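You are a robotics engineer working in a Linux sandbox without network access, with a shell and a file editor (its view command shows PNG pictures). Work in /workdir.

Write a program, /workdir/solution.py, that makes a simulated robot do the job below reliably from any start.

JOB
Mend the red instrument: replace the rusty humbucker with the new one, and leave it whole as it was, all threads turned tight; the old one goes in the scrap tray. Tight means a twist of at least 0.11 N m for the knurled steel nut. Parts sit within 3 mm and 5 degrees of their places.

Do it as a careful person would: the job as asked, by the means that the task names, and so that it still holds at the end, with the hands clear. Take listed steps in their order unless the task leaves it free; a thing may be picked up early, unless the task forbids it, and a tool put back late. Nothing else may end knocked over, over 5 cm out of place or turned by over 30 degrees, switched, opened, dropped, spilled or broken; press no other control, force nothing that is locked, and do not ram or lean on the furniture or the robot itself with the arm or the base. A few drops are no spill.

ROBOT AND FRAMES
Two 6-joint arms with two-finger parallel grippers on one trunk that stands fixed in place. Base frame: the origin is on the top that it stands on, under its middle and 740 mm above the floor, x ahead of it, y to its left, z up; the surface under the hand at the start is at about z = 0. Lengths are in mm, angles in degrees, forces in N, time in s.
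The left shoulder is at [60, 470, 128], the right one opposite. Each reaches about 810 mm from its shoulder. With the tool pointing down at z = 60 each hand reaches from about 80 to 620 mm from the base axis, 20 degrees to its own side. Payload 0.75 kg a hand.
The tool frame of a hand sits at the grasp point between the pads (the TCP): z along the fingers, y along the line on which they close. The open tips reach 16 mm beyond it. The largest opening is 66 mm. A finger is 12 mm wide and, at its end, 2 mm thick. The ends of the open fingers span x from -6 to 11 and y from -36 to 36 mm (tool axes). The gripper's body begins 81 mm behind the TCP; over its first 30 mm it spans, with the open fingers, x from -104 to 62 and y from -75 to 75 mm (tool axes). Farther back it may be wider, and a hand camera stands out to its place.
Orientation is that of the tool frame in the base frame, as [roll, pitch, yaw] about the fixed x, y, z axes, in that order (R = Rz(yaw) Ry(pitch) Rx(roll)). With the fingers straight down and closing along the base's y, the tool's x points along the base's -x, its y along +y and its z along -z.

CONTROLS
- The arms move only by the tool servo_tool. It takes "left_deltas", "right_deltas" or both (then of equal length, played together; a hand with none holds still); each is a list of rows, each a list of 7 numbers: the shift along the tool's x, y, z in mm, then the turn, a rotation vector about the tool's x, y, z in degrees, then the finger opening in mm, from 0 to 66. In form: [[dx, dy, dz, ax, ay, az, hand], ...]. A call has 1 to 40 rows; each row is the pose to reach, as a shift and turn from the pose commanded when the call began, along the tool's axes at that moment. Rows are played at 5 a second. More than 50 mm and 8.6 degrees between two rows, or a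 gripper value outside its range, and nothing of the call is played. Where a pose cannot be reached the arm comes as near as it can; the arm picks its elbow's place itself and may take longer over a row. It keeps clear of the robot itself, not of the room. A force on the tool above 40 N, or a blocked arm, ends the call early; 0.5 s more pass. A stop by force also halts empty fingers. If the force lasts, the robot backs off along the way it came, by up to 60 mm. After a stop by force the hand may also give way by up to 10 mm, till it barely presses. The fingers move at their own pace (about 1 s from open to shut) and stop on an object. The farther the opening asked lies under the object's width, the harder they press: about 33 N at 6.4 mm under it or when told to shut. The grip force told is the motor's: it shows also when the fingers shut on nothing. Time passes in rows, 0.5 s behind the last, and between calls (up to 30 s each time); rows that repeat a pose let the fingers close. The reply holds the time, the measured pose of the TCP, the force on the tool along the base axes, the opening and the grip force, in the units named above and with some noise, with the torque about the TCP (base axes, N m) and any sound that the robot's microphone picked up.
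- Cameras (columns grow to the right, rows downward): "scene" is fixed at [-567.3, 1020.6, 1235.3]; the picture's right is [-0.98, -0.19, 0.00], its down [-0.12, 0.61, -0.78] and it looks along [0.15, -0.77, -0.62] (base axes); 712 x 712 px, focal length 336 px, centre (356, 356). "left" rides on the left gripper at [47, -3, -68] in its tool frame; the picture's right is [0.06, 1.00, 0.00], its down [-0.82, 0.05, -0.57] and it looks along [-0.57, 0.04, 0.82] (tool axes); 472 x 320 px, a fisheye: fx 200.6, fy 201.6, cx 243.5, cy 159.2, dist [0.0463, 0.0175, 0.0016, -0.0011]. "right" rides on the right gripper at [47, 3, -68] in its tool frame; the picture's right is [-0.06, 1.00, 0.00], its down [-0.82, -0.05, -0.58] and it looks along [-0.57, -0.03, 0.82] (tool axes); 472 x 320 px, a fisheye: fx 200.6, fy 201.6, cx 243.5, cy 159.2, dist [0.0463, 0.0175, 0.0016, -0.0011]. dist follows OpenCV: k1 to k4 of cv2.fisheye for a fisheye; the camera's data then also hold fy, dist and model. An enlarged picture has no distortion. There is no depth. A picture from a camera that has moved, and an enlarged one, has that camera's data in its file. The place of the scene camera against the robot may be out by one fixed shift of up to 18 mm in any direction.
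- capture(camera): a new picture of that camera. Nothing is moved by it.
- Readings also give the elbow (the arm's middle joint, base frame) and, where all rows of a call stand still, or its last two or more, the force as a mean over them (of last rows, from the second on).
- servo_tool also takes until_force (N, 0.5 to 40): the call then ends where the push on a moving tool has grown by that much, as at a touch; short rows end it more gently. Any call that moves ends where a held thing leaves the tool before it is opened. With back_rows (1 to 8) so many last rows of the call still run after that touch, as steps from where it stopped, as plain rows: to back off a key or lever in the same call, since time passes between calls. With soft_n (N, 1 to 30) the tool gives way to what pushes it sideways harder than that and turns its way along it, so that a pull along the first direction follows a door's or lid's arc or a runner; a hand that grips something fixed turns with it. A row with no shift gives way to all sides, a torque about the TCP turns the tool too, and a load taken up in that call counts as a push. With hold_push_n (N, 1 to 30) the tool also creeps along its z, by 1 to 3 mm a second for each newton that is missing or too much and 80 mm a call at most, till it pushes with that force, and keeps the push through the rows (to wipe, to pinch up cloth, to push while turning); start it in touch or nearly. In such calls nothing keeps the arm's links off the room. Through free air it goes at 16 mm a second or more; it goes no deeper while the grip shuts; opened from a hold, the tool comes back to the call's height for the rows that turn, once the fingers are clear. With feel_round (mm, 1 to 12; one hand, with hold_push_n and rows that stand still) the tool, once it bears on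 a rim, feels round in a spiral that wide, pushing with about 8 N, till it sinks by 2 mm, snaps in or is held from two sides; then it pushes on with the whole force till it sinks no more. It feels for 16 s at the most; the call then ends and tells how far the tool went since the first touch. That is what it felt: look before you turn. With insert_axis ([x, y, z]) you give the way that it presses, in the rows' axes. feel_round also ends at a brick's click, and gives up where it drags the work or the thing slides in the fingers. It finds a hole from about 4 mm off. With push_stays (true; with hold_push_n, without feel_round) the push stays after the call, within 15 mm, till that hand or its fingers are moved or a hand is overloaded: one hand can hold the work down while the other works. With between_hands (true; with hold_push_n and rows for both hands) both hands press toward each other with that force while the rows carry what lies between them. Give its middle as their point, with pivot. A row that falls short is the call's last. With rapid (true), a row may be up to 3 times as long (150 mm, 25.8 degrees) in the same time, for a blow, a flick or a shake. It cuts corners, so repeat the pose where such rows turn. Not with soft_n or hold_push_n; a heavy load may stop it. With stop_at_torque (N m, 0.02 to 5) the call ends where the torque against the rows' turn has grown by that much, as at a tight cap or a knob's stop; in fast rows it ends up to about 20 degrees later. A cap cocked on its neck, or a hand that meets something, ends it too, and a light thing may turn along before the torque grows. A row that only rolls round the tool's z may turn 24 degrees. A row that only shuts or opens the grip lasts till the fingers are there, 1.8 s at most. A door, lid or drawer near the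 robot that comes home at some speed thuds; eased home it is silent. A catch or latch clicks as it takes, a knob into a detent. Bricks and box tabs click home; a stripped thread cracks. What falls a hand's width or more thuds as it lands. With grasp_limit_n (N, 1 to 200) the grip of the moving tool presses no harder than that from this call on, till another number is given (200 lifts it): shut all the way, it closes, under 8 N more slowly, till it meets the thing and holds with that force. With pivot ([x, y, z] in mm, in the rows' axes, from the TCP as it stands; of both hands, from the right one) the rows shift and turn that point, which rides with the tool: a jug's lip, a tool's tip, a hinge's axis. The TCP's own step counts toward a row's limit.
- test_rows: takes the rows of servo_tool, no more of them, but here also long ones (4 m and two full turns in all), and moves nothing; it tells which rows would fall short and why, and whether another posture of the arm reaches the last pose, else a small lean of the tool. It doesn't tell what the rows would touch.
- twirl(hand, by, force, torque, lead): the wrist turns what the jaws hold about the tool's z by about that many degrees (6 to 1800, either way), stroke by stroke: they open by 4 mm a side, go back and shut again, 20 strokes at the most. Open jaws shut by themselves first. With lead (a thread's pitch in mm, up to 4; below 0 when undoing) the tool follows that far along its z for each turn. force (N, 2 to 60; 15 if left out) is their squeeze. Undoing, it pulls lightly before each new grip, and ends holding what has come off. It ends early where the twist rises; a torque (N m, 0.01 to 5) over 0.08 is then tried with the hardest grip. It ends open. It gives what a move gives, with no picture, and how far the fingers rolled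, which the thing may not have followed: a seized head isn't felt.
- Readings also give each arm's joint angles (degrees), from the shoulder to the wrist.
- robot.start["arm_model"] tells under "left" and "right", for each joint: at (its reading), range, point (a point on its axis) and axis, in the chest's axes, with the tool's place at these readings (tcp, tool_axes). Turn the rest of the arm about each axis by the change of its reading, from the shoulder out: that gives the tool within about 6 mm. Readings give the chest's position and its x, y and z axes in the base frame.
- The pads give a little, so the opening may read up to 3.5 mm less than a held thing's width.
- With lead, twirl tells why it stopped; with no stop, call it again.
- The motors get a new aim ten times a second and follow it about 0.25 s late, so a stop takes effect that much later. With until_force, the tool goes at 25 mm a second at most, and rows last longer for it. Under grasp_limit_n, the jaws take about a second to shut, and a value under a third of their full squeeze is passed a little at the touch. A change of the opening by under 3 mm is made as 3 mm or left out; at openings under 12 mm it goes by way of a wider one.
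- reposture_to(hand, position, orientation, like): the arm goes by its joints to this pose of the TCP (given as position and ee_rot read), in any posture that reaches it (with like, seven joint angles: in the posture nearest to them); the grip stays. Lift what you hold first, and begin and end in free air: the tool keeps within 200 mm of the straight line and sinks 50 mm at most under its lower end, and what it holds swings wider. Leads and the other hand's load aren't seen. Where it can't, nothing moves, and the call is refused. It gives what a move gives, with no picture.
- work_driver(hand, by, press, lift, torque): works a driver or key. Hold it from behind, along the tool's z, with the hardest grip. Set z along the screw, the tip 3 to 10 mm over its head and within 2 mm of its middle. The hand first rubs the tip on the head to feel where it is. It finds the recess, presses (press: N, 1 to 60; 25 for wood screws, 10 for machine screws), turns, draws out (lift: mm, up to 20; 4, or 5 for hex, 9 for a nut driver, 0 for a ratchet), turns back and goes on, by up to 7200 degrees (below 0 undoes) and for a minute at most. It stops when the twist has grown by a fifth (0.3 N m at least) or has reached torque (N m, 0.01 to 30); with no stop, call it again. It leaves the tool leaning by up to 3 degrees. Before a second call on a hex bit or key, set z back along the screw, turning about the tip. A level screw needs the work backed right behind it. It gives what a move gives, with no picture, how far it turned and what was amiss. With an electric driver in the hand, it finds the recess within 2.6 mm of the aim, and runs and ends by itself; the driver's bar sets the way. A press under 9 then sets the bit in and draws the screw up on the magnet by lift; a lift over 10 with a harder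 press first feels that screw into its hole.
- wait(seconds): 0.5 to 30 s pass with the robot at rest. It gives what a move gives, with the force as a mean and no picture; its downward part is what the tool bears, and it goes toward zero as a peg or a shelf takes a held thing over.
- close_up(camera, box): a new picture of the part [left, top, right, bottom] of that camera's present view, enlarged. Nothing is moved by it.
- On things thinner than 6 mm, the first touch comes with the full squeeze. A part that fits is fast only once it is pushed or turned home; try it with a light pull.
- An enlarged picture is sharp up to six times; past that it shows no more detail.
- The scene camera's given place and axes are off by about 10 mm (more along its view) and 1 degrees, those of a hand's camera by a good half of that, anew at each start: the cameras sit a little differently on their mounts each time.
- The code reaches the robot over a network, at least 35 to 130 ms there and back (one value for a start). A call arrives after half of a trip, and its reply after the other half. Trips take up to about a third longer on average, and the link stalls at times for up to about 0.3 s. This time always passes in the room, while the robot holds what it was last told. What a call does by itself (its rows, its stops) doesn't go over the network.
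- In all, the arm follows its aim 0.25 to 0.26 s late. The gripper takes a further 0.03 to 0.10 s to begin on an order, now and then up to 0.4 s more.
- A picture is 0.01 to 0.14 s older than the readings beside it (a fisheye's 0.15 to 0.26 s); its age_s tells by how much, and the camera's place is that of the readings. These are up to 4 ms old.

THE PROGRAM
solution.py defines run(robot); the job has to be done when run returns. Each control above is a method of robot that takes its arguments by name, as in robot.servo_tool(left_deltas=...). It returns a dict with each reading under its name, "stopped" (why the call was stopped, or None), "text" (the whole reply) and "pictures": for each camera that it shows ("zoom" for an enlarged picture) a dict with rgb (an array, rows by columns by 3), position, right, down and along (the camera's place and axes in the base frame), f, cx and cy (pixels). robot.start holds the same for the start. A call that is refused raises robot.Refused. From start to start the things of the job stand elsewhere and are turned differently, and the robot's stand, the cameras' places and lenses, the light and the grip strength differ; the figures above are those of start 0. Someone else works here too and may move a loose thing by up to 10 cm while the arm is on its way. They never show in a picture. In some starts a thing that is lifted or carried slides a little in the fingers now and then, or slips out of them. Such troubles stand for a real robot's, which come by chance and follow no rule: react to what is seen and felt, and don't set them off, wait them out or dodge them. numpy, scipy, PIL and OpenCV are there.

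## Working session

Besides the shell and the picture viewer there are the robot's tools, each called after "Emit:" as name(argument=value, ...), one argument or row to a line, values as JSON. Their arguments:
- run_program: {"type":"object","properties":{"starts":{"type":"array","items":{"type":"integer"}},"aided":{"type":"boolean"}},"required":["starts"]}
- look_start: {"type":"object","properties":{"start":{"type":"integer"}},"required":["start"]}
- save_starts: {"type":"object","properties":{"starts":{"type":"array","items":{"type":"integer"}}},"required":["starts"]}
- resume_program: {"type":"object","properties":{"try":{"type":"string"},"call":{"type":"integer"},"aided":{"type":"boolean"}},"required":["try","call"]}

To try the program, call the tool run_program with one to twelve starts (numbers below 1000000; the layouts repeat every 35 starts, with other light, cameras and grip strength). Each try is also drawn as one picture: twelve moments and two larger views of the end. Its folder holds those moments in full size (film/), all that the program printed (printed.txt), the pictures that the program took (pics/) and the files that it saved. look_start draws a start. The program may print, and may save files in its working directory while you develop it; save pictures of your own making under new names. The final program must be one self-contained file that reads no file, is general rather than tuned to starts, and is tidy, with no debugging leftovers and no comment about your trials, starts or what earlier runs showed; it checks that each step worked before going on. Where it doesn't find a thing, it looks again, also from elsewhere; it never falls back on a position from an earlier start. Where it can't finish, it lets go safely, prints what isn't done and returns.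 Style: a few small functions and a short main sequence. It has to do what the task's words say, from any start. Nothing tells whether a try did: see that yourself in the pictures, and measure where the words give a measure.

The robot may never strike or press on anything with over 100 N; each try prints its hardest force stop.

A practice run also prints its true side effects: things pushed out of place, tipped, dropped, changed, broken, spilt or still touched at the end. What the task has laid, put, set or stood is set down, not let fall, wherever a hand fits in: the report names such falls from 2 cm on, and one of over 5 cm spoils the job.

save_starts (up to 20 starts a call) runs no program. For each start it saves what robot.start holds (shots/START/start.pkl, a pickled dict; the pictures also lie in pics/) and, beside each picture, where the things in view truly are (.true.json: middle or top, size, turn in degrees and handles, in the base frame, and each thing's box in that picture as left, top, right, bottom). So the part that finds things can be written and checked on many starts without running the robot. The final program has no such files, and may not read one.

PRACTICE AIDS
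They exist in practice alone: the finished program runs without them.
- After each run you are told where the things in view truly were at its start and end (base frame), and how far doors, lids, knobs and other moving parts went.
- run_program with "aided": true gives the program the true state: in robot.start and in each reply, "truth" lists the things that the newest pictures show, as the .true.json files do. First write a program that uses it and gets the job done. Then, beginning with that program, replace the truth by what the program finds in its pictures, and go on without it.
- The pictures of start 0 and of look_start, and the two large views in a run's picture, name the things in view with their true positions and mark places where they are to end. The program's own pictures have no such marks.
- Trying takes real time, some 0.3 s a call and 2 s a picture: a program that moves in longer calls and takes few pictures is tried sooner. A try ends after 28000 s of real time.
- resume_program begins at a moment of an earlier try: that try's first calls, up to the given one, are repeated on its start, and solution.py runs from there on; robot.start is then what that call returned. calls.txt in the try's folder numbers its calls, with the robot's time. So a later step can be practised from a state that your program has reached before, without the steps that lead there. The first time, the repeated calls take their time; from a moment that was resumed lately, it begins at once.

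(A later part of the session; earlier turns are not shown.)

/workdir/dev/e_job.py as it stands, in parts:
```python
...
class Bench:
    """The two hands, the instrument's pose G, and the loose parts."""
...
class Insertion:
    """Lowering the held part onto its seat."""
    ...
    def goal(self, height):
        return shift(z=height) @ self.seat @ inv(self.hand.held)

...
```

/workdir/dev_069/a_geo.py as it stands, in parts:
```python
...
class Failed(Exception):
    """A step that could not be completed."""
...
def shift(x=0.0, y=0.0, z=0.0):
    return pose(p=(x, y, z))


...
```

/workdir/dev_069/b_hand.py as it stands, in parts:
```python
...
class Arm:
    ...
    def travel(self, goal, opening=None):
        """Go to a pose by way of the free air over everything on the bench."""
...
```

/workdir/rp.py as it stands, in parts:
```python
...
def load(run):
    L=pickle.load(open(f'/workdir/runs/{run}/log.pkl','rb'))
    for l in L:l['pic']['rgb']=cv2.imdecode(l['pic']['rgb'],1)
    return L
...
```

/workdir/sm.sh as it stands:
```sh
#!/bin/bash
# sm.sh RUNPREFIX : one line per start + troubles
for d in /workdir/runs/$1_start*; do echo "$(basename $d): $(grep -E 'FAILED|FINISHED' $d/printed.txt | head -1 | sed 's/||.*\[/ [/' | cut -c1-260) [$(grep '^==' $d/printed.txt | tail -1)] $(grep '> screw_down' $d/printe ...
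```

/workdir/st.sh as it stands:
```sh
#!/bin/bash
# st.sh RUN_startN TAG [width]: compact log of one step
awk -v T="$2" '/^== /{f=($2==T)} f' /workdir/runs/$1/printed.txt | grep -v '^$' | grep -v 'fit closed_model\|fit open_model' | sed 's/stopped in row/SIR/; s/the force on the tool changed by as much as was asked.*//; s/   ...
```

Emit:
run_program(
  starts=[159,167,168,169,170,171,172,173,174,175,176,177],
)

```text
start 159: the program ran to its end; ended at 1535 s after 1200 calls; force stops 0; side effects: none; picture: runs/072_start159/film.png
truly, at the start (base frame, mm): new humbucker middle [193.0, -292.0, 14.0], turned -137.0 degrees; scratch plate middle [349.0, 17.0, 58.0], turned -90.0 degrees; knurled steel nut middle [277.0, 65.0, 56.0], turned -90.0 degrees; knurled steel nut middle [270.0, 15.0, 56.0], turned -90.0 degrees; knurled steel nut middle [266.0, -33.0, 56.0], turned -90.0 degrees; dome knob middle [277.0, 65.0, 71.0], turned -90.0 degrees; dome knob middle [270.0, 15.0, 71.0], turned -90.0 degrees; rusty humbucker middle [366.0, -13.0, 50.0], turned -90.0 degrees; scrap tray top [410.0, -386.0, 4.0], turned -97.0 degrees; scrap tray middle [410.0, -386.0, 15.0], turned -97.0 degrees; leaflet middle [617.0, -127.0, 133.0], turned -85.0 degrees; bass tuner middle [202.0, 325.0, 28.0], turned -92.0 degrees
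truly, at the end (base frame, mm): new humbucker middle [366.0, -13.0, 50.0], turned -90.0 degrees; scratch plate middle [348.0, 18.0, 58.0], turned -90.0 degrees; knurled steel nut middle [277.0, 65.0, 56.0], turned -148.0 degrees; knurled steel nut middle [270.0, 15.0, 56.0], turned -149.0 degrees; knurled steel nut middle [266.0, -33.0, 56.0], turned -93.0 degrees; dome knob middle [277.0, 65.0, 71.0], turned -98.0 degrees; dome knob middle [270.0, 15.0, 71.0], turned -78.0 degrees; rusty humbucker middle [404.0, -382.0, 18.0], turned 177.0 degrees; scrap tray top [410.0, -386.0, 4.0], turned -97.0 degrees; bass tuner middle [202.0, 325.0, 28.0], turned -92.0 degrees; scrap tray middle [410.0, -386.0, 15.0], turned -97.0 degrees; bass tuner middle [204.0, 440.0, 28.0], turned -88.0 degrees; bass neck middle [415.0, 566.0, 13.0], turned -90.0 degrees; leaflet middle [617.0, -127.0, 133.0], turned -85.0 degrees; bass tuner middle [201.0, 555.0, 28.0], turned -94.0 degrees; folded teal t-shirt middle [324.0, -648.0, 31.0], turned -89.0 degrees

start 167: the program ran to its end; ended at 1614 s after 1204 calls; force stops 0; side effects: none; picture: runs/072_start167/film.png
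truly, at the start (base frame, mm): new humbucker middle [191.0, 10.0, 14.0], turned -4.0 degrees; scratch plate middle [349.0, 17.0, 58.0], turned -90.0 degrees; knurled steel nut middle [277.0, 65.0, 56.0], turned -90.0 degrees; knurled steel nut middle [270.0, 15.0, 56.0], turned -90.0 degrees; knurled steel nut middle [266.0, -33.0, 56.0], turned -90.0 degrees; dome knob middle [277.0, 65.0, 71.0], turned -90.0 degrees; dome knob middle [270.0, 15.0, 71.0], turned -90.0 degrees; rusty humbucker middle [366.0, -13.0, 50.0], turned -90.0 degrees; scrap tray top [204.0, -309.0, 4.0], turned 125.0 degrees; scrap tray middle [204.0, -309.0, 15.0], turned 125.0 degrees; leaflet middle [605.0, -102.0, 133.0], turned -87.0 degrees; bass tuner middle [202.0, 325.0, 28.0], turned -92.0 degrees
truly, at the end (base frame, mm): new humbucker middle [366.0, -13.0, 50.0], turned -90.0 degrees; scratch plate middle [349.0, 16.0, 58.0], turned -90.0 degrees; knurled steel nut middle [277.0, 65.0, 56.0], turned -114.0 degrees; knurled steel nut middle [270.0, 15.0, 56.0], turned -92.0 degrees; knurled steel nut middle [266.0, -33.0, 56.0], turned -94.0 degrees; dome knob middle [277.0, 65.0, 71.0], turned -94.0 degrees; dome knob middle [270.0, 15.0, 71.0], turned -97.0 degrees; rusty humbucker middle [193.0, -315.0, 18.0], turned -145.0 degrees; scrap tray top [204.0, -309.0, 4.0], turned 125.0 degrees; scrap tray middle [204.0, -309.0, 15.0], turned 125.0 degrees; bass tuner middle [202.0, 325.0, 28.0], turned -92.0 degrees; bass tuner middle [204.0, 440.0, 28.0], turned -88.0 degrees; bass neck middle [415.0, 566.0, 13.0], turned -90.0 degrees; leaflet middle [605.0, -102.0, 133.0], turned -87.0 degrees; bass tuner middle [201.0, 555.0, 28.0], turned -94.0 degrees; folded teal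 t-shirt middle [324.0, -648.0, 31.0], turned -89.0 degrees

start 168: the program ran to its end; ended at 1720 s after 1392 calls; force stops 0; side effects: none; picture: runs/072_start168/film.png
truly, at the start (base frame, mm): new humbucker middle [94.0, -134.0, 14.0], turned 3.0 degrees; scratch plate middle [349.0, 17.0, 58.0], turned -90.0 degrees; knurled steel nut middle [277.0, 65.0, 56.0], turned -90.0 degrees; knurled steel nut middle [266.0, -33.0, 56.0], turned -90.0 degrees; dome knob middle [277.0, 65.0, 71.0], turned -90.0 degrees; dome knob middle [270.0, 15.0, 71.0], turned -90.0 degrees; rusty humbucker middle [366.0, -13.0, 50.0], turned -90.0 degrees; scrap tray top [297.0, -423.0, 4.0], turned -90.0 degrees; leaflet middle [627.0, -79.0, 133.0], turned -91.0 degrees; scrap tray middle [297.0, -423.0, 15.0], turned -90.0 degrees; bass tuner middle [202.0, 325.0, 28.0], turned -92.0 degrees
truly, at the end (base frame, mm): new humbucker middle [366.0, -13.0, 50.0], turned -90.0 degrees; scratch plate middle [349.0, 16.0, 58.0], turned -90.0 degrees; knurled steel nut middle [277.0, 65.0, 56.0], turned -82.0 degrees; knurled steel nut middle [270.0, 15.0, 56.0], turned -81.0 degrees; knurled steel nut middle [266.0, -33.0, 56.0], turned -78.0 degrees; dome knob middle [277.0, 65.0, 71.0], turned -96.0 degrees; dome knob middle [270.0, 15.0, 71.0], turned -92.0 degrees; rusty humbucker middle [281.0, -427.0, 18.0], turned 180.0 degrees; scrap tray top [297.0, -423.0, 4.0], turned -90.0 degrees; bass tuner middle [202.0, 325.0, 28.0], turned -92.0 degrees; scrap tray middle [297.0, -423.0, 15.0], turned -90.0 degrees; bass tuner middle [204.0, 440.0, 28.0], turned -88.0 degrees; bass neck middle [415.0, 566.0, 13.0], turned -90.0 degrees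; leaflet middle [627.0, -79.0, 133.0], turned -91.0 degrees; folded teal t-shirt middle [324.0, -648.0, 31.0], turned -89.0 degrees; folded teal t-shirt middle [327.0, -644.0, 10.0], turned -91.0 degrees

start 169: the program ran to its end; ended at 1538 s after 1249 calls; force stops 0; side effects: none; picture: runs/072_start169/film.png
truly, at the start (base frame, mm): new humbucker middle [157.0, -212.0, 14.0], turned -102.0 degrees; scratch plate middle [349.0, 17.0, 58.0], turned -90.0 degrees; knurled steel nut middle [277.0, 65.0, 56.0], turned -90.0 degrees; knurled steel nut middle [266.0, -33.0, 56.0], turned -90.0 degrees; dome knob middle [277.0, 65.0, 71.0], turned -90.0 degrees; dome knob middle [270.0, 15.0, 71.0], turned -90.0 degrees; rusty humbucker middle [366.0, -13.0, 50.0], turned -90.0 degrees; scrap tray top [371.0, -356.0, 4.0], turned -75.0 degrees; scrap tray middle [371.0, -356.0, 15.0], turned -75.0 degrees; bass tuner middle [202.0, 325.0, 28.0], turned -92.0 degrees; leaflet middle [611.0, -205.0, 133.0], turned -86.0 degrees
truly, at the end (base frame, mm): new humbucker middle [366.0, -13.0, 50.0], turned -90.0 degrees; scratch plate middle [350.0, 16.0, 58.0], turned -90.0 degrees; knurled steel nut middle [277.0, 65.0, 56.0], turned 85.0 degrees; knurled steel nut middle [270.0, 15.0, 56.0], turned 173.0 degrees; knurled steel nut middle [266.0, -33.0, 56.0], turned -97.0 degrees; dome knob middle [277.0, 65.0, 71.0], turned -103.0 degrees; dome knob middle [270.0, 15.0, 71.0], turned -100.0 degrees; rusty humbucker middle [359.0, -362.0, 18.0], turned -165.0 degrees; scrap tray top [371.0, -356.0, 4.0], turned -75.0 degrees; scrap tray middle [371.0, -356.0, 15.0], turned -75.0 degrees; bass tuner middle [202.0, 325.0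, 28.0], turned -92.0 degrees; bass tuner middle [204.0, 440.0, 28.0], turned -88.0 degrees; leaflet middle [611.0, -205.0, 133.0], turned -86.0 degrees; bass neck middle [415.0, 566.0, 13.0], turned -90.0 degrees; bass tuner middle [201.0, 555.0, 28.0], turned -94.0 degrees; folded teal t-shirt middle [324.0, -648.0, 31.0], turned -89.0 degrees

start 170: the program ran to its end; ended at 1524 s after 1137 calls; force stops 0; side effects: none; picture: runs/072_start170/film.png
truly, at the start (base frame, mm): new humbucker middle [202.0, -308.0, 14.0], turned 12.0 degrees; scratch plate middle [349.0, 17.0, 58.0], turned -90.0 degrees; knurled steel nut middle [277.0, 65.0, 56.0], turned -90.0 degrees; knurled steel nut middle [270.0, 15.0, 56.0], turned -90.0 degrees; knurled steel nut middle [266.0, -33.0, 56.0], turned -90.0 degrees; dome knob middle [277.0, 65.0, 71.0], turned -90.0 degrees; dome knob middle [270.0, 15.0, 71.0], turned -90.0 degrees; rusty humbucker middle [366.0, -13.0, 50.0], turned -90.0 degrees; scrap tray top [408.0, -399.0, 4.0], turned -91.0 degrees; scrap tray middle [408.0, -399.0, 15.0], turned -91.0 degrees; leaflet middle [601.0, -166.0, 133.0], turned -88.0 degrees; bass tuner middle [202.0, 325.0, 28.0], turned -92.0 degrees
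truly, at the end (base frame, mm): new humbucker middle [365.0, -13.0, 50.0], turned 90.0 degrees; scratch plate middle [349.0, 17.0, 58.0], turned -91.0 degrees; knurled steel nut middle [277.0, 65.0, 56.0], turned -88.0 degrees; knurled steel nut middle [270.0, 15.0, 56.0], turned -92.0 degrees; knurled steel nut middle [266.0, -33.0, 56.0], turned -69.0 degrees; dome knob middle [277.0, 65.0, 71.0], turned -100.0 degrees; dome knob middle [270.0, 15.0, 71.0], turned -94.0 degrees; rusty humbucker middle [398.0, -404.0, 18.0], turned 178.0 degrees; scrap tray top [408.0, -399.0, 4.0], turned -91.0 degrees; bass tuner middle [202.0, 325.0, 28.0], turned -92.0 degrees; scrap tray middle [408.0, -399.0, 15.0], turned -91.0 degrees; bass tuner middle [204.0, 440.0, 28.0], turned -88.0 degrees; leaflet middle [601.0, -166.0, 133.0], turned -88.0 degrees; bass neck middle [415.0, 566.0, 13.0], turned -90.0 degrees; bass tuner middle [201.0, 555.0, 28.0], turned -94.0 degrees; folded teal t-shirt middle [324.0, -648.0, 31.0], turned -89.0 degrees

start 171: the program ran to its end; ended at 1650 s after 1302 calls; force stops 0; side effects: none; picture: runs/072_start171/film.png
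truly, at the start (base frame, mm): new humbucker middle [137.0, -188.0, 14.0], turned 26.0 degrees; scratch plate middle [349.0, -33.0, 58.0], turned -90.0 degrees; knurled steel nut middle [277.0, 15.0, 56.0], turned -90.0 degrees; knurled steel nut middle [270.0, -35.0, 56.0], turned -90.0 degrees; knurled steel nut middle [266.0, -83.0, 56.0], turned -90.0 degrees; dome knob middle [277.0, 15.0, 71.0], turned -90.0 degrees; dome knob middle [270.0, -35.0, 71.0], turned -90.0 degrees; rusty humbucker middle [366.0, -63.0, 50.0], turned -90.0 degrees; scrap tray top [286.0, -438.0, 4.0], turned 53.0 degrees; bass neck middle [415.0, 516.0, 13.0], turned -90.0 degrees; bass tuner middle [201.0, 505.0, 28.0], turned -94.0 degrees; bass tuner middle [204.0, 390.0, 28.0], turned -88.0 degrees; bass tuner middle [204.0, 620.0, 28.0], turned -87.0 degrees; bass tuner middle [202.0, 275.0, 28.0], turned -92.0 degrees; leaflet middle [606.0, 707.0, 133.0], turned -90.0 degrees; scrap tray middle [286.0, -438.0, 15.0], turned 53.0 degrees
truly, at the end (base frame, mm): new humbucker middle [366.0, -63.0, 50.0], turned 90.0 degrees; scratch plate middle [349.0, -34.0, 58.0], turned -91.0 degrees; knurled steel nut middle [277.0, 15.0, 56.0], turned -89.0 degrees; knurled steel nut middle [270.0, -35.0, 56.0], turned -152.0 degrees; knurled steel nut middle [266.0, -83.0, 56.0], turned 12.0 degrees; dome knob middle [277.0, 15.0, 71.0], turned -91.0 degrees; dome knob middle [270.0, -35.0, 71.0], turned 37.0 degrees; rusty humbucker middle [281.0, -430.0, 18.0], turned 144.0 degrees; scrap tray top [287.0, -438.0, 4.0], turned 53.0 degrees; bass tuner middle [202.0, 275.0, 28.0], turned -92.0 degrees; scrap tray middle [287.0, -438.0, 15.0], turned 53.0 degrees; bass tuner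 middle [204.0, 390.0, 28.0], turned -88.0 degrees; bass neck middle [415.0, 516.0, 13.0], turned -90.0 degrees; bass tuner middle [201.0, 505.0, 28.0], turned -94.0 degrees; leaflet middle [608.0, -117.0, 133.0], turned -85.0 degrees; bass tuner middle [204.0, 620.0, 28.0], turned -87.0 degrees

start 172: the program ran to its end; ended at 1540 s after 1199 calls; force stops 0; side effects: none; picture: runs/072_start172/film.png
truly, at the start (base frame, mm): new humbucker middle [168.0, -298.0, 14.0], turned -105.0 degrees; scratch plate middle [349.0, 17.0, 58.0], turned -90.0 degrees; knurled steel nut middle [277.0, 65.0, 56.0], turned -90.0 degrees; knurled steel nut middle [270.0, 15.0, 56.0], turned -90.0 degrees; knurled steel nut middle [266.0, -33.0, 56.0], turned -90.0 degrees; dome knob middle [277.0, 65.0, 71.0], turned -90.0 degrees; dome knob middle [270.0, 15.0, 71.0], turned -90.0 degrees; rusty humbucker middle [366.0, -13.0, 50.0], turned -90.0 degrees; scrap tray top [412.0, -388.0, 4.0], turned -86.0 degrees; scrap tray middle [412.0, -388.0, 15.0], turned -86.0 degrees; leaflet middle [597.0, -81.0, 133.0], turned -89.0 degrees; bass tuner middle [202.0, 325.0, 28.0], turned -92.0 degrees; folded teal t-shirt middle [324.0, -648.0, 31.0], turned -89.0 degrees; folded teal t-shirt middle [327.0, -644.0, 10.0], turned -91.0 degrees
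truly, at the end (base frame, mm): new humbucker middle [366.0, -13.0, 50.0], turned -90.0 degrees; scratch plate middle [350.0, 16.0, 58.0], turned -90.0 degrees; knurled steel nut middle [277.0, 65.0, 56.0], turned -126.0 degrees; knurled steel nut middle [270.0, 15.0, 56.0], turned -106.0 degrees; knurled steel nut middle [266.0, -33.0, 56.0], turned -105.0 degrees; dome knob middle [277.0, 65.0, 71.0], turned -89.0 degrees; dome knob middle [270.0, 15.0, 71.0], turned -88.0 degrees; rusty humbucker middle [401.0, -386.0, 18.0], turned -177.0 degrees; scrap tray top [412.0, -388.0, 4.0], turned -86.0 degrees; bass tuner middle [202.0, 325.0, 28.0], turned -92.0 degrees; scrap tray middle [412.0, -388.0, 15.0], turned -86.0 degrees; bass tuner middle [204.0, 440.0, 28.0], turned -88.0 degrees; bass neck middle [415.0, 566.0, 13.0], turned -90.0 degrees; leaflet middle [597.0, -81.0, 133.0], turned -89.0 degrees; bass tuner middle [201.0, 555.0, 28.0], turned -94.0 degrees; folded teal t-shirt middle [324.0, -648.0, 31.0], turned -89.0 degrees

start 173: the program ran to its end; ended at 1647 s after 1287 calls; force stops 0; side effects: none; picture: runs/072_start173/film.png
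truly, at the start (base frame, mm): new humbucker middle [181.0, -46.0, 14.0], turned -38.0 degrees; scratch plate middle [349.0, 17.0, 58.0], turned -90.0 degrees; knurled steel nut middle [266.0, -33.0, 56.0], turned -90.0 degrees; dome knob middle [277.0, 65.0, 71.0], turned -90.0 degrees; dome knob middle [270.0, 15.0, 71.0], turned -90.0 degrees; rusty humbucker middle [366.0, -13.0, 50.0], turned -90.0 degrees; scrap tray top [275.0, -337.0, 4.0], turned -103.0 degrees; scrap tray middle [275.0, -337.0, 15.0], turned -103.0 degrees; leaflet middle [603.0, -131.0, 133.0], turned -89.0 degrees; folded teal t-shirt middle [324.0, -648.0, 31.0], turned -89.0 degrees; bass tuner middle [202.0, 325.0, 28.0], turned -92.0 degrees; folded teal t-shirt middle [327.0, -644.0, 10.0], turned -91.0 degrees
truly, at the end (base frame, mm): new humbucker middle [366.0, -13.0, 50.0], turned -90.0 degrees; scratch plate middle [349.0, 17.0, 58.0], turned -90.0 degrees; knurled steel nut middle [277.0, 65.0, 56.0], turned -89.0 degrees; knurled steel nut middle [270.0, 15.0, 56.0], turned -111.0 degrees; knurled steel nut middle [266.0, -33.0, 56.0], turned -94.0 degrees; dome knob middle [277.0, 65.0, 71.0], turned -150.0 degrees; dome knob middle [270.0, 15.0, 71.0], turned -45.0 degrees; rusty humbucker middle [264.0, -338.0, 18.0], turned 166.0 degrees; scrap tray top [275.0, -337.0, 4.0], turned -103.0 degrees; scrap tray middle [275.0, -337.0, 15.0], turned -103.0 degrees; bass tuner middle [202.0, 325.0, 28.0], turned -92.0 degrees; bass tuner middle [204.0, 440.0, 28.0], turned -88.0 degrees; leaflet middle [603.0, -131.0, 133.0], turned -89.0 degrees; bass neck middle [415.0, 566.0, 13.0], turned -90.0 degrees; bass tuner middle [201.0, 555.0, 28.0], turned -94.0 degrees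; folded teal t-shirt middle [324.0, -648.0, 31.0], turned -89.0 degrees

start 174: the program ran to its end; ended at 1472 s after 1190 calls; force stops 0; side effects: none; picture: runs/072_start174/film.png
truly, at the start (base frame, mm): new humbucker middle [227.0, -301.0, 14.0], turned 134.0 degrees; scratch plate middle [349.0, 17.0, 58.0], turned -90.0 degrees; knurled steel nut middle [277.0, 65.0, 56.0], turned -90.0 degrees; knurled steel nut middle [270.0, 15.0, 56.0], turned -90.0 degrees; knurled steel nut middle [266.0, -33.0, 56.0], turned -90.0 degrees; dome knob middle [277.0, 65.0, 71.0], turned -90.0 degrees; dome knob middle [270.0, 15.0, 71.0], turned -90.0 degrees; rusty humbucker middle [366.0, -13.0, 50.0], turned -90.0 degrees; scrap tray top [410.0, -328.0, 4.0], turned -97.0 degrees; scrap tray middle [410.0, -328.0, 15.0], turned -97.0 degrees; leaflet middle [616.0, -139.0, 133.0], turned -87.0 degrees; bass tuner middle [202.0, 325.0, 28.0], turned -92.0 degrees; folded teal t-shirt middle [324.0, -648.0, 31.0], turned -89.0 degrees; folded teal t-shirt middle [327.0, -644.0, 10.0], turned -91.0 degrees
truly, at the end (base frame, mm): new humbucker middle [366.0, -13.0, 50.0], turned 90.0 degrees; scratch plate middle [350.0, 16.0, 58.0], turned -90.0 degrees; knurled steel nut middle [277.0, 65.0, 56.0], turned -101.0 degrees; knurled steel nut middle [270.0, 15.0, 56.0], turned -92.0 degrees; knurled steel nut middle [266.0, -33.0, 56.0], turned -152.0 degrees; dome knob middle [277.0, 65.0, 71.0], turned -87.0 degrees; dome knob middle [270.0, 15.0, 71.0], turned -93.0 degrees; rusty humbucker middle [397.0, -331.0, 18.0], turned 172.0 degrees; scrap tray top [410.0, -328.0, 4.0], turned -97.0 degrees; scrap tray middle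 [410.0, -328.0, 15.0], turned -97.0 degrees; bass tuner middle [202.0, 325.0, 28.0], turned -92.0 degrees; bass tuner middle [204.0, 440.0, 28.0], turned -88.0 degrees; leaflet middle [616.0, -139.0, 133.0], turned -87.0 degrees; bass neck middle [415.0, 566.0, 13.0], turned -90.0 degrees; bass tuner middle [201.0, 555.0, 28.0], turned -94.0 degrees; folded teal t-shirt middle [324.0, -648.0, 31.0], turned -89.0 degrees

start 175: the program ran to its end; ended at 1530 s after 1200 calls; force stops 0; side effects: none; picture: runs/072_start175/film.png
truly, at the start (base frame, mm): new humbucker middle [169.0, -265.0, 14.0], turned 145.0 degrees; scratch plate middle [349.0, 17.0, 58.0], turned -90.0 degrees; knurled steel nut middle [277.0, 65.0, 56.0], turned -90.0 degrees; knurled steel nut middle [270.0, 15.0, 56.0], turned -90.0 degrees; knurled steel nut middle [266.0, -33.0, 56.0], turned -90.0 degrees; dome knob middle [277.0, 65.0, 71.0], turned -90.0 degrees; dome knob middle [270.0, 15.0, 71.0], turned -90.0 degrees; rusty humbucker middle [366.0, -13.0, 50.0], turned -90.0 degrees; scrap tray top [319.0, -349.0, 4.0], turned -81.0 degrees; scrap tray middle [319.0, -349.0, 15.0], turned -81.0 degrees; bass tuner middle [204.0, 440.0, 28.0], turned -88.0 degrees; bass neck middle [415.0, 566.0, 13.0], turned -90.0 degrees; bass tuner middle [201.0, 555.0, 28.0], turned -94.0 degrees; bass tuner middle [202.0, 325.0, 28.0], turned -92.0 degrees; bass tuner middle [204.0, 670.0, 28.0], turned -87.0 degrees; leaflet middle [616.0, -102.0, 133.0], turned -93.0 degrees
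truly, at the end (base frame, mm): new humbucker middle [367.0, -13.0, 50.0], turned 90.0 degrees; scratch plate middle [349.0, 17.0, 58.0], turned -89.0 degrees; knurled steel nut middle [277.0, 65.0, 56.0], turned -64.0 degrees; knurled steel nut middle [270.0, 15.0, 56.0], turned -153.0 degrees; knurled steel nut middle [266.0, -33.0, 56.0], turned -120.0 degrees; dome knob middle [277.0, 65.0, 71.0], turned -92.0 degrees; dome knob middle [270.0, 15.0, 71.0], turned -87.0 degrees; rusty humbucker middle [312.0, -351.0, 18.0], turned -170.0 degrees; scrap tray top [319.0, -349.0, 4.0], turned -81.0 degrees; scrap tray middle [319.0, -349.0, 15.0], turned -81.0 degrees; bass tuner middle [202.0, 325.0, 28.0], turned -92.0 degrees; bass tuner middle [204.0, 440.0, 28.0], turned -88.0 degrees; bass neck middle [415.0, 566.0, 13.0], turned -90.0 degrees; leaflet middle [616.0, -102.0, 133.0], turned -93.0 degrees; bass tuner middle [201.0, 555.0, 28.0], turned -94.0 degrees; folded teal t-shirt middle [324.0, -648.0, 31.0], turned -89.0 degrees

start 176: the program ran to its end; ended at 1528 s after 1192 calls; force stops 0; side effects: none; picture: runs/072_start176/film.png
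truly, at the start (base frame, mm): new humbucker middle [253.0, -275.0, 14.0], turned 87.0 degrees; scratch plate middle [349.0, 17.0, 58.0], turned -90.0 degrees; knurled steel nut middle [277.0, 65.0, 56.0], turned -90.0 degrees; knurled steel nut middle [270.0, 15.0, 56.0], turned -90.0 degrees; knurled steel nut middle [266.0, -33.0, 56.0], turned -90.0 degrees; dome knob middle [277.0, 65.0, 71.0], turned -90.0 degrees; dome knob middle [270.0, 15.0, 71.0], turned -90.0 degrees; rusty humbucker middle [366.0, -13.0, 50.0], turned -90.0 degrees; scrap tray top [519.0, -424.0, 4.0], turned -85.0 degrees; bass neck middle [415.0, 566.0, 13.0], turned -90.0 degrees; scrap tray middle [519.0, -424.0, 15.0], turned -85.0 degrees; bass tuner middle [204.0, 440.0, 28.0], turned -88.0 degrees; bass tuner middle [201.0, 555.0, 28.0], turned -94.0 degrees; bass tuner middle [202.0, 325.0, 28.0], turned -92.0 degrees; leaflet middle [623.0, -112.0, 133.0], turned -92.0 degrees; bass tuner middle [204.0, 670.0, 28.0], turned -87.0 degrees
truly, at the end (base frame, mm): new humbucker middle [366.0, -13.0, 50.0], turned 90.0 degrees; scratch plate middle [350.0, 17.0, 58.0], turned -90.0 degrees; knurled steel nut middle [277.0, 65.0, 56.0], turned -90.0 degrees; knurled steel nut middle [270.0, 15.0, 56.0], turned -100.0 degrees; knurled steel nut middle [266.0, -33.0, 56.0], turned -87.0 degrees; dome knob middle [277.0, 65.0, 71.0], turned -90.0 degrees; dome knob middle [270.0, 15.0, 71.0], turned -63.0 degrees; rusty humbucker middle [505.0, -429.0, 18.0], turned -176.0 degrees; scrap tray top [519.0, -424.0, 4.0], turned -85.0 degrees; bass tuner middle [202.0, 325.0, 28.0], turned -92.0 degrees; bass tuner middle [204.0, 440.0, 28.0], turned -88.0 degrees; scrap tray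 middle [519.0, -424.0, 15.0], turned -85.0 degrees; bass neck middle [415.0, 566.0, 13.0], turned -90.0 degrees; leaflet middle [623.0, -112.0, 133.0], turned -92.0 degrees; bass tuner middle [201.0, 555.0, 28.0], turned -94.0 degrees; folded teal t-shirt middle [324.0, -648.0, 31.0], turned -89.0 degrees

start 177: the program ran to its end; ended at 1427 s after 1139 calls; force stops 0; side effects: none; picture: runs/072_start177/film.png
truly, at the start (base frame, mm): new humbucker middle [267.0, -391.0, 14.0], turned -76.0 degrees; scratch plate middle [349.0, 17.0, 58.0], turned -90.0 degrees; knurled steel nut middle [266.0, -33.0, 56.0], turned -90.0 degrees; dome knob middle [277.0, 65.0, 71.0], turned -90.0 degrees; dome knob middle [270.0, 15.0, 71.0], turned -90.0 degrees; rusty humbucker middle [366.0, -13.0, 50.0], turned -90.0 degrees; scrap tray top [433.0, -359.0, 4.0], turned -101.0 degrees; scrap tray middle [433.0, -359.0, 15.0], turned -101.0 degrees; folded teal t-shirt middle [324.0, -648.0, 31.0], turned -89.0 degrees; folded teal t-shirt middle [327.0, -644.0, 10.0], turned -91.0 degrees; leaflet middle [630.0, -210.0, 133.0], turned -90.0 degrees; bass tuner middle [202.0, 325.0, 28.0], turned -92.0 degrees
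truly, at the end (base frame, mm): new humbucker middle [366.0, -13.0, 50.0], turned -90.0 degrees; scratch plate middle [349.0, 17.0, 58.0], turned -90.0 degrees; knurled steel nut middle [277.0, 65.0, 56.0], turned -105.0 degrees; knurled steel nut middle [270.0, 15.0, 56.0], turned -93.0 degrees; knurled steel nut middle [266.0, -33.0, 56.0], turned -95.0 degrees; dome knob middle [277.0, 65.0, 71.0], turned -111.0 degrees; dome knob middle [270.0, 15.0, 71.0], turned -93.0 degrees; rusty humbucker middle [421.0, -352.0, 18.0], turned 170.0 degrees; scrap tray top [433.0, -359.0, 4.0], turned -101.0 degrees; bass tuner middle [202.0, 325.0, 28.0], turned -92.0 degrees; scrap tray middle [433.0, -359.0, 15.0], turned -101.0 degrees; bass tuner middle [204.0, 440.0, 28.0], turned -88.0 degrees; leaflet middle [630.0, -210.0, 133.0], turned -90.0 degrees; bass neck middle [415.0, 566.0, 13.0], turned -90.0 degrees; bass tuner middle [201.0, 555.0, 28.0], turned -94.0 degrees; folded teal t-shirt middle [324.0, -648.0, 31.0], turned -89.0 degrees
```

```bash
cd /workdir && cp -r dev dev_072 && ./sm.sh 072 2>&1 | tail -50
```

```text
072_start159: FINISHED [== clear call 1192] 0.195 0.200 0.195  2 snaps 
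072_start167: FINISHED [== clear call 1196] 0.185 0.190 0.175  2 snaps 
072_start168: FINISHED [== clear call 1384] 0.190 0.215 0.190  2 snaps 
 nut2  nut is not where it was
 nut2 found [157.6 309.5 1. 12.9 0.5] mid [158. 309. 5.] true []
072_start169: FINISHED [== clear call 1241] 0.160 0.190 0.180  2 snaps 
072_start170: FINISHED [== clear call 1129] 0.195 0.185 0.190  2 snaps 
 knob0  knob is not where it was
 knob0 found [152.7 194.2 7.2 -0.3 3.8] mid [153. 195. 16.] true []
072_start171: FINISHED [== clear call 1294] 0.195 0.215 0.195  2 snaps 
 knob1  knob is not where it was
 knob1 found [141.3 60.7 3.7 2.2 1. ] mid [141. 61. 13.] true []
 knob1  left hand fell short of its goal
 knob1 found [142.5 60.8 1.7 -90.4 1.7] mid [142. 61. 11.] true []
072_start172: FINISHED [== clear call 1191] 0.185 0.190 0.185  2 snaps 
072_start173: FINISHED [== clear call 1284] 0.185 0.195 0.195  2 snaps 
 new found [200.6 -38.1 1.8 53.2 0.6] mid [201. -38. 15.] true []
072_start174: FINISHED [== clear call 1182] 0.190 0.190 0.195  2 snaps 
072_start175: FINISHED [== clear call 1192] 0.205 0.195 0.190  2 snaps 
072_start176: FINISHED [== clear call 1184] 0.190 0.215 0.210  2 snaps 
072_start177: FINISHED [== clear call 1131] 0.165 0.190 0.185  2 snaps 
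 knob0  knob is not where it was
 knob0 found [174.7 220.2 0.5 3.1 0.5] mid [175. 220. 9.] true []
```

```bash
cd /workdir; cat q24.py; python3 q24.py 072 | tail -40
```

```text
import re,glob,sys
import numpy as np
for d in sorted(sum([glob.glob(f'runs/{r}_start*') for r in sys.argv[1:]],[])):
    L=open(d+'/printed.txt').read().split('\n');tag='';S=[];on=False
    for l in L:
        if l.startswith('== '): tag=l.split()[1];S=[]
        if not tag.startswith('nut'): continue
        if ' press at ' in l: S=[]
        m=re.match(r'  . (roll|grip) at \[(.*?)\] j6 (\S+) F \[(.*?)\] Tz (\S+) gap (\S+)',l)
        if m:
            z=float(m[2].split()[2]);gap=float(m[6])
            if m[1]=='grip' and gap<20: S.append([z,[]])
            elif m[1]=='roll' and gap<20 and S: S[-1][1].append((float(m[3]),float(m[5]),z))
        if '> screw_down' in l:
            o=' '.join(f'{s[0]-68:.1f}' for s in S)
            fine=[s for s in S[5:] if s[1]]
            zmin=min(r[2] for s in fine for r in s[1])-68
            T=[r[1] for s in fine for r in s[1]]
            k=next((i for i,t in enumerate(T) if t>0.085),0)
            print(d[5:].replace('start',''),tag,l.split()[2],'| z',o,f'| min {zmin:.1f} |',' / '.join(' '.join(f'{r[1]*100:.0f}' for r in s[1][-8:]) for s in fine[-2:]))
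072_159 nut0 0.195 | z 5.9 4.4 4.6 4.5 4.1 3.6 2.7 4.3 5.0 | min 2.2 | 12 10 12 20 20 19 21 23 / 22 22
072_159 nut1 0.200 | z 4.2 3.1 3.4 3.2 3.1 4.4 4.4 2.9 | min 2.8 | 2 2 7 16 17 14 24 21 / 25 24
072_159 nut2 0.195 | z 3.5 4.9 5.1 3.8 4.0 3.4 4.4 2.9 | min 2.6 | 9 12 14 18 17 19 21 24 / 3 9 17 24 20
072_167 nut0 0.185 | z 3.9 3.7 3.6 3.3 4.1 4.3 4.5 4.7 | min 3.9 | 8 10 15 16 18 17 21 22 / 18 19 20 21 21
072_167 nut1 0.190 | z 3.1 2.8 4.9 4.1 4.3 4.2 4.3 4.0 | min 3.6 | 0 5 10 21 18 17 23 21 / 3 2 9 16 19 22 21
072_167 nut2 0.175 | z 4.3 3.0 4.9 3.1 5.2 3.5 4.1 6.5 2.5 4.0 4.5 | min 2.3 | 3 2 14 19 21 18 19 13 / 7 4 6 21 19 24
072_168 nut0 0.190 | z 4.7 4.3 4.7 4.4 4.4 2.9 3.1 3.5 | min 2.7 | 5 14 15 8 14 17 21 24 / 23 20
072_168 nut1 0.215 | z 4.3 4.7 4.9 4.3 4.7 4.4 4.8 4.6 4.8 | min 3.9 | 12 7 18 10 18 17 20 28 / 25 25
072_168 nut2 0.190 | z 4.1 4.4 3.5 5.2 3.1 3.1 4.2 4.7 | min 2.6 | 3 12 11 12 12 16 20 23 / 25 21
072_169 nut0 0.160 | z 4.5 4.3 3.9 3.7 3.5 4.6 4.8 3.2 3.8 4.3 | min 3.2 | 10 4 11 15 17 19 17 15 / 15 15 10 12 4 6 2 12
072_169 nut1 0.190 | z 3.7 3.5 4.6 4.4 3.9 3.5 3.6 4.1 | min 2.9 | 9 10 13 15 17 17 19 26 / 19 20 23
072_169 nut2 0.180 | z 3.1 5.0 4.4 3.3 4.6 5.5 4.2 3.3 | min 3.4 | 20 21 16 21 17 22 18 17 / 16 15 12 12 11 14 5 6
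072_170 nut0 0.195 | z 3.2 3.8 3.0 5.3 3.9 3.9 3.8 3.7 | min 3.4 | 1 7 3 14 12 11 24 20 / 13 9 8 15 23 26
072_170 nut1 0.185 | z 2.5 4.5 4.2 4.5 4.1 4.1 3.8 5.3 | min 3.6 | 1 6 8 10 14 17 21 21 / 8 6 12 16 22 24
072_170 nut2 0.190 | z 3.6 2.9 5.6 5.2 3.7 4.2 3.0 5.0 | min 2.5 | 17 13 14 10 7 11 19 24 / 23 22
072_171 nut0 0.195 | z 4.0 3.5 3.7 4.7 3.7 4.2 3.3 5.8 | min 3.3 | 12 12 17 16 20 20 20 24 / 8 10 14 26 22
072_171 nut1 0.215 | z 6.0 4.9 5.0 3.8 4.8 5.4 4.1 3.5 2.0 4.5 | min 2.6 | 15 12 5 11 16 20 21 27 / 25 29
072_171 nut2 0.195 | z 4.4 3.3 2.7 5.1 4.0 2.9 5.1 5.1 | min 2.4 | -3 5 3 4 8 13 20 24 / 22 23
072_172 nut0 0.185 | z 3.2 4.3 3.5 3.7 2.7 3.9 4.3 3.9 | min 3.1 | 7 6 2 1 6 8 19 23 / 5 -1 7 14 21 20 21 23
072_172 nut1 0.190 | z 5.0 5.0 3.5 2.7 4.0 4.5 3.9 4.3 | min 3.7 | 9 15 16 16 21 20 21 22 / 23 26
072_172 nut2 0.185 | z 5.1 4.2 4.5 5.2 4.8 3.4 2.7 4.6 | min 2.4 | 0 6 9 13 15 21 18 24 / 15 11 3 8 3 14 17 25
072_173 nut0 0.185 | z 4.7 3.5 3.6 4.7 3.7 3.7 2.8 5.6 | min 2.7 | 6 6 8 15 18 20 18 24 / 17 16 9 7 8 10 20 24
072_173 nut1 0.195 | z 4.8 4.3 5.1 4.4 4.4 3.7 3.4 4.6 | min 3.2 | 3 7 10 14 19 19 20 24 / 13 22 25
072_173 nut2 0.195 | z 5.6 4.4 4.8 3.9 3.4 3.0 4.3 3.6 | min 2.1 | 1 1 1 7 8 16 21 24 / 15 13 3 2 7 15 20 24
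072_174 nut0 0.190 | z 4.6 4.9 4.7 4.9 4.7 4.1 3.9 5.0 | min 3.9 | 9 14 14 12 18 12 19 24 / 20 14 8 2 8 10 21 23
072_174 nut1 0.190 | z 2.9 3.8 3.7 3.1 3.5 4.3 4.4 3.9 | min 3.9 | 10 14 16 12 16 14 19 24 / 4 11 17 18 22 25
072_174 nut2 0.195 | z 3.9 3.4 2.2 4.0 3.3 4.4 4.1 3.3 2.8 | min 2.8 | 7 15 17 17 17 19 20 28 / 22 22
072_175 nut0 0.205 | z 5.4 3.4 3.9 3.6 4.1 4.7 4.7 4.9 | min 3.9 | 4 13 18 10 21 19 20 26 / 12 15 11 9 5 16 23 23
072_175 nut1 0.195 | z 3.9 3.7 3.3 3.6 3.1 3.8 3.7 4.3 | min 3.1 | 5 12 12 11 14 17 21 23 / 28 26
072_175 nut2 0.190 | z 4.7 4.2 4.5 3.1 2.8 3.6 3.4 5.0 | min 2.7 | 0 4 10 10 7 14 17 26 / 20 25
072_176 nut0 0.190 | z 4.0 3.2 4.8 4.1 3.2 4.1 4.2 4.4 | min 3.9 | 12 14 17 15 18 15 21 22 / 14 15 12 11 11 15 20 23
072_176 nut1 0.215 | z 3.7 3.5 3.2 3.1 2.7 3.3 4.4 4.3 | min 2.8 | 11 13 17 17 18 21 20 28 / 16 9 9 3 14 16 22 26
072_176 nut2 0.210 | z 4.3 4.9 3.5 2.9 4.7 4.0 5.4 3.9 | min 3.3 | 5 11 9 14 17 16 22 25 / 11 13 21 27
072_177 nut0 0.165 | z 4.2 3.9 3.2 3.8 3.4 4.3 4.4 4.6 | min 4.0 | 15 14 19 18 18 20 18 17 / 15 20 17 13 15 10 9 7
072_177 nut1 0.190 | z 4.2 4.1 3.6 3.0 4.7 3.6 4.4 4.5 | min 3.4 | 7 16 14 16 16 18 22 22 / 8 4 8 13 16 20 23
072_177 nut2 0.185 | z 3.9 3.9 2.2 3.9 3.1 4.0 4.2 3.5 2.8 | min 2.7 | 8 5 16 14 17 18 20 25 / 3 4 6 11 19 23
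```

```bash
cd /workdir && ./st.sh 072_start169 nut0 | awk '/roll|grip|screw|press/' | cut -c1-110 | tail -120 | awk '{print $2,$4,$5,$6,$8,$13,$14,$15,$16,$17}' | column -c 200
```

```text
bash: column: command not found
```

```bash
cd /workdir && cat > final.sh <<'EOF'
#!/bin/bash
cd /workdir; cat dev/a_geo.py dev/b_hand.py dev/c_model.py dev/d_find.py dev/e_job.py > solution.py
python3 -c "exec(open('solution.py').read())"
EOF
chmod +x final.sh; ./final.sh; cat >> solution.py <<'EOF'

_run, _irun, _tighten, _set_down, MODE = run, Insertion.run, tighten, Bench.set_down, [0]
def irun(self):
    if MODE[0] == 0:
        self.hand.travel(shift(x=-150, y=-250) @ self.goal(60)); raise Failed("test: carrying the new humbucker")
    _irun(self)
def tighten(hand, resists):
    raise Failed("test: on the nut")
def set_down(self, hand, spot):
    if MODE[0] == 2:
        hand.travel(shift(z=80) @ spot @ inv(hand.held)); raise Failed("test: carrying a knob")
    _set_down(self, hand, spot)
Insertion.run, Bench.set_down = irun, set_down
def run(robot):
    y = robot.start['left_position'][1]
    MODE[0] = 0 if y > 400 and robot.start['right_position'][1] < -390 else 1 if y < 100 else 2
    print('mode', MODE)
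    _run(robot)
EOF
python3 -c "
import pickle
for n in (0,1,2): s=pickle.load(open(f'shots/{n}/start.pkl','rb')); print(s['left_position'],s['right_position'])"
```

```text
[396.0, 470.5, 235.8] [412.8, -404.9, 242.0]
[286.8, 28.9, 239.6] [336.7, -247.3, 276.5]
[397.0, 469.6, 304.8] [345.9, -361.0, 311.4]
```

Emit:
run_program(
  starts=[0,1,2],
)

```text
start 0: the program ran to its end; ended at 5758 s after 6824 calls; force stops 0; side effects: none; picture: runs/073_start0/film.png
truly, at the start (base frame, mm): new humbucker middle [169.0, -265.0, 14.0], turned 145.0 degrees; scratch plate middle [349.0, 17.0, 58.0], turned -90.0 degrees; knurled steel nut middle [277.0, 65.0, 56.0], turned -90.0 degrees; dome knob middle [277.0, 65.0, 71.0], turned -90.0 degrees; rusty humbucker middle [366.0, -13.0, 50.0], turned -90.0 degrees; scrap tray top [319.0, -349.0, 4.0], turned -81.0 degrees; bass neck middle [415.0, 566.0, 13.0], turned -90.0 degrees; scrap tray middle [319.0, -349.0, 15.0], turned -81.0 degrees; bass tuner middle [204.0, 440.0, 28.0], turned -88.0 degrees; bass tuner middle [201.0, 555.0, 28.0], turned -94.0 degrees; bass tuner middle [202.0, 325.0, 28.0], turned -92.0 degrees; folded teal t-shirt middle [324.0, -648.0, 31.0], turned -89.0 degrees; folded teal t-shirt middle [327.0, -644.0, 10.0], turned -91.0 degrees; bass tuner middle [204.0, 670.0, 28.0], turned -87.0 degrees; leaflet middle [606.0, 757.0, 133.0], turned -90.0 degrees; leaflet middle [616.0, -102.0, 133.0], turned -93.0 degrees
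truly, at the end (base frame, mm): new humbucker middle [192.0, -305.0, 19.0], turned 91.0 degrees; scratch plate middle [324.0, 205.0, 36.0], turned -83.0 degrees; knurled steel nut middle [200.0, 188.0, 4.0], turned -68.0 degrees; dome knob middle [248.0, 181.0, 9.0], turned -89.0 degrees; rusty humbucker middle [310.0, -352.0, 18.0], turned -170.0 degrees; scrap tray top [319.0, -349.0, 4.0], turned -81.0 degrees; scrap tray middle [319.0, -349.0, 15.0], turned -81.0 degrees; bass tuner middle [202.0, 325.0, 28.0], turned -92.0 degrees; bass tuner middle [204.0, 440.0, 28.0], turned -88.0 degrees; bass neck middle [415.0, 566.0, 13.0], turned -90.0 degrees; leaflet middle [616.0, -102.0, 133.0], turned -93.0 degrees; folded teal t-shirt middle [324.0, -648.0, 31.0], turned -89.0 degrees; folded teal t-shirt middle [327.0, -644.0, 10.0], turned -91.0 degrees; bass tuner middle [201.0, 555.0, 28.0], turned -94.0 degrees
mode [0]
Trying again: the new humbucker slipped out of the fingers
Trying again: the new humbucker is not where it was
Trying again: the new humbucker cannot be taken squarely
Trying again: the new humbucker is not where it was
Trying again: the new humbucker is not where it was
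Trying again: the new humbucker slipped out of the fingers
Beginning the step again: the right hand does not get hold of the new humbucker
Trying again: the new humbucker slipped out of the fingers
Trying again: the new humbucker cannot be taken squarely
Trying again: the new humbucker slipped out of the fingers
Trying again: the new humbucker cannot be taken squarely
Trying again: the new humbucker cannot be taken squarely
Trying again: the new humbucker cannot be taken squarely
Beginning the step again: the right hand does not get hold of the new humbucker
Trying again: the new humbucker cannot be taken squarely
Trying again: the new humbucker is not where it was
Trying again: the new humbucker slipped out of the fingers
Trying again: the new humbucker cannot be taken squarely
Trying again: the new humbucker cannot be taken squarely
Trying again: the new humbucker cannot be taken squarely
Beginning the step again: the right hand does not get hold of the new humbucker
Trying again: the new humbucker is not where it was
Trying again: the new humbucker cannot be taken squarely
Trying again: the new humbucker cannot be taken squarely
Trying again: the new humbucker cannot be taken squarely
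Trying again: the new humbucker is not where it was
Trying again: the new humbucker does not lie as it was set down
Stopped: the right hand does not get hold of the new humbucker. Not done: set the new humbucker in; put the scratch plate back; do nut 1 up tight; do nut 2 up tight; do nut 3 up tight; push knob 1 on; push knob 2 on; clear the hands

start 1: the program ran to its end; ended at 962 s after 723 calls; force stops 0; side effects: none; picture: runs/073_start1/film.png
truly, at the start (base frame, mm): new humbucker middle [253.0, -275.0, 14.0], turned 87.0 degrees; scratch plate middle [349.0, 17.0, 58.0], turned -90.0 degrees; knurled steel nut middle [277.0, 65.0, 56.0], turned -90.0 degrees; knurled steel nut middle [270.0, 15.0, 56.0], turned -90.0 degrees; knurled steel nut middle [266.0, -33.0, 56.0], turned -90.0 degrees; dome knob middle [277.0, 65.0, 71.0], turned -90.0 degrees; dome knob middle [270.0, 15.0, 71.0], turned -90.0 degrees; rusty humbucker middle [366.0, -13.0, 50.0], turned -90.0 degrees; leaflet middle [623.0, -112.0, 133.0], turned -92.0 degrees; scrap tray middle [519.0, -424.0, 15.0], turned -85.0 degrees; bass tuner middle [202.0, 325.0, 28.0], turned -92.0 degrees
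truly, at the end (base frame, mm): new humbucker middle [366.0, -13.0, 50.0], turned 90.0 degrees; scratch plate middle [350.0, 16.0, 58.0], turned -90.0 degrees; knurled steel nut middle [277.0, 65.0, 58.0], turned 64.0 degrees; knurled steel nut middle [202.0, 216.0, 4.0], turned -71.0 degrees; dome knob middle [247.0, 178.0, 9.0], turned -89.0 degrees; dome knob middle [198.0, 170.0, 9.0], turned -90.0 degrees; rusty humbucker middle [508.0, -432.0, 18.0], turned -176.0 degrees; scrap tray top [519.0, -424.0, 4.0], turned -85.0 degrees; bass tuner middle [202.0, 325.0, 28.0], turned -92.0 degrees; scrap tray middle [519.0, -424.0, 15.0], turned -85.0 degrees; leaflet middle [623.0, -112.0, 133.0], turned -92.0 degrees; folded teal t-shirt middle [324.0, -648.0, 31.0], turned -89.0 degrees; bass tuner middle [204.0, 440.0, 28.0], turned -88.0 degrees; folded teal t-shirt middle [327.0, -644.0, 10.0], turned -91.0 degrees
mode [1]
Stopped: test: on the nut. Not done: do nut 1 up tight; do nut 2 up tight; do nut 3 up tight; push knob 1 on; push knob 2 on; clear the hands

start 2: the program ran to its end; ended at 104 s after 95 calls; force stops 0; side effects: none; picture: runs/073_start2/film.png
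truly, at the start (base frame, mm): new humbucker middle [267.0, -391.0, 14.0], turned -76.0 degrees; scratch plate middle [349.0, 17.0, 58.0], turned -90.0 degrees; knurled steel nut middle [277.0, 65.0, 56.0], turned -90.0 degrees; knurled steel nut middle [270.0, 15.0, 56.0], turned -90.0 degrees; knurled steel nut middle [266.0, -33.0, 56.0], turned -90.0 degrees; dome knob middle [277.0, 65.0, 71.0], turned -90.0 degrees; dome knob middle [270.0, 15.0, 71.0], turned -90.0 degrees; rusty humbucker middle [366.0, -13.0, 50.0], turned -90.0 degrees; scrap tray top [433.0, -359.0, 4.0], turned -101.0 degrees; bass neck middle [415.0, 566.0, 13.0], turned -90.0 degrees; scrap tray middle [433.0, -359.0, 15.0], turned -101.0 degrees; bass tuner middle [204.0, 440.0, 28.0], turned -88.0 degrees; bass tuner middle [201.0, 555.0, 28.0], turned -94.0 degrees; bass tuner middle [202.0, 325.0, 28.0], turned -92.0 degrees; leaflet middle [630.0, -209.0, 133.0], turned -90.0 degrees; folded teal t-shirt middle [324.0, -648.0, 31.0], turned -89.0 degrees
truly, at the end (base frame, mm): new humbucker middle [267.0, -391.0, 14.0], turned -76.0 degrees; scratch plate middle [349.0, 17.0, 58.0], turned -90.0 degrees; knurled steel nut middle [277.0, 65.0, 56.0], turned -90.0 degrees; knurled steel nut middle [270.0, 15.0, 56.0], turned -90.0 degrees; knurled steel nut middle [266.0, -33.0, 56.0], turned -90.0 degrees; dome knob middle [245.0, 177.0, 9.0], turned -91.0 degrees; dome knob middle [270.0, 15.0, 71.0], turned -90.0 degrees; rusty humbucker middle [366.0, -13.0, 50.0], turned -90.0 degrees; scrap tray top [433.0, -359.0, 4.0], turned -101.0 degrees; bass tuner middle [202.0, 325.0, 28.0], turned -92.0 degrees; scrap tray middle [433.0, -359.0, 15.0], turned -101.0 degrees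; bass tuner middle [204.0, 440.0, 28.0], turned -88.0 degrees; leaflet middle [630.0, -209.0, 133.0], turned -90.0 degrees; folded teal t-shirt middle [324.0, -648.0, 31.0], turned -89.0 degrees; folded teal t-shirt middle [327.0, -644.0, 10.0], turned -91.0 degrees; bass tuner middle [201.0, 555.0, 28.0], turned -94.0 degrees
mode [2]
Stopped: test: carrying a knob. Not done: pull knob 1 off; pull knob 2 off; undo nut 1; undo nut 2; undo nut 3; lift the scratch plate; lay the rusty humbucker in the scrap tray; set the new humbucker in; put the scratch plate back; do nut 1 up tight; do nut 2 up tight; do nut 3 up tight; push knob 1 on; push knob 2 on; clear the hands
```

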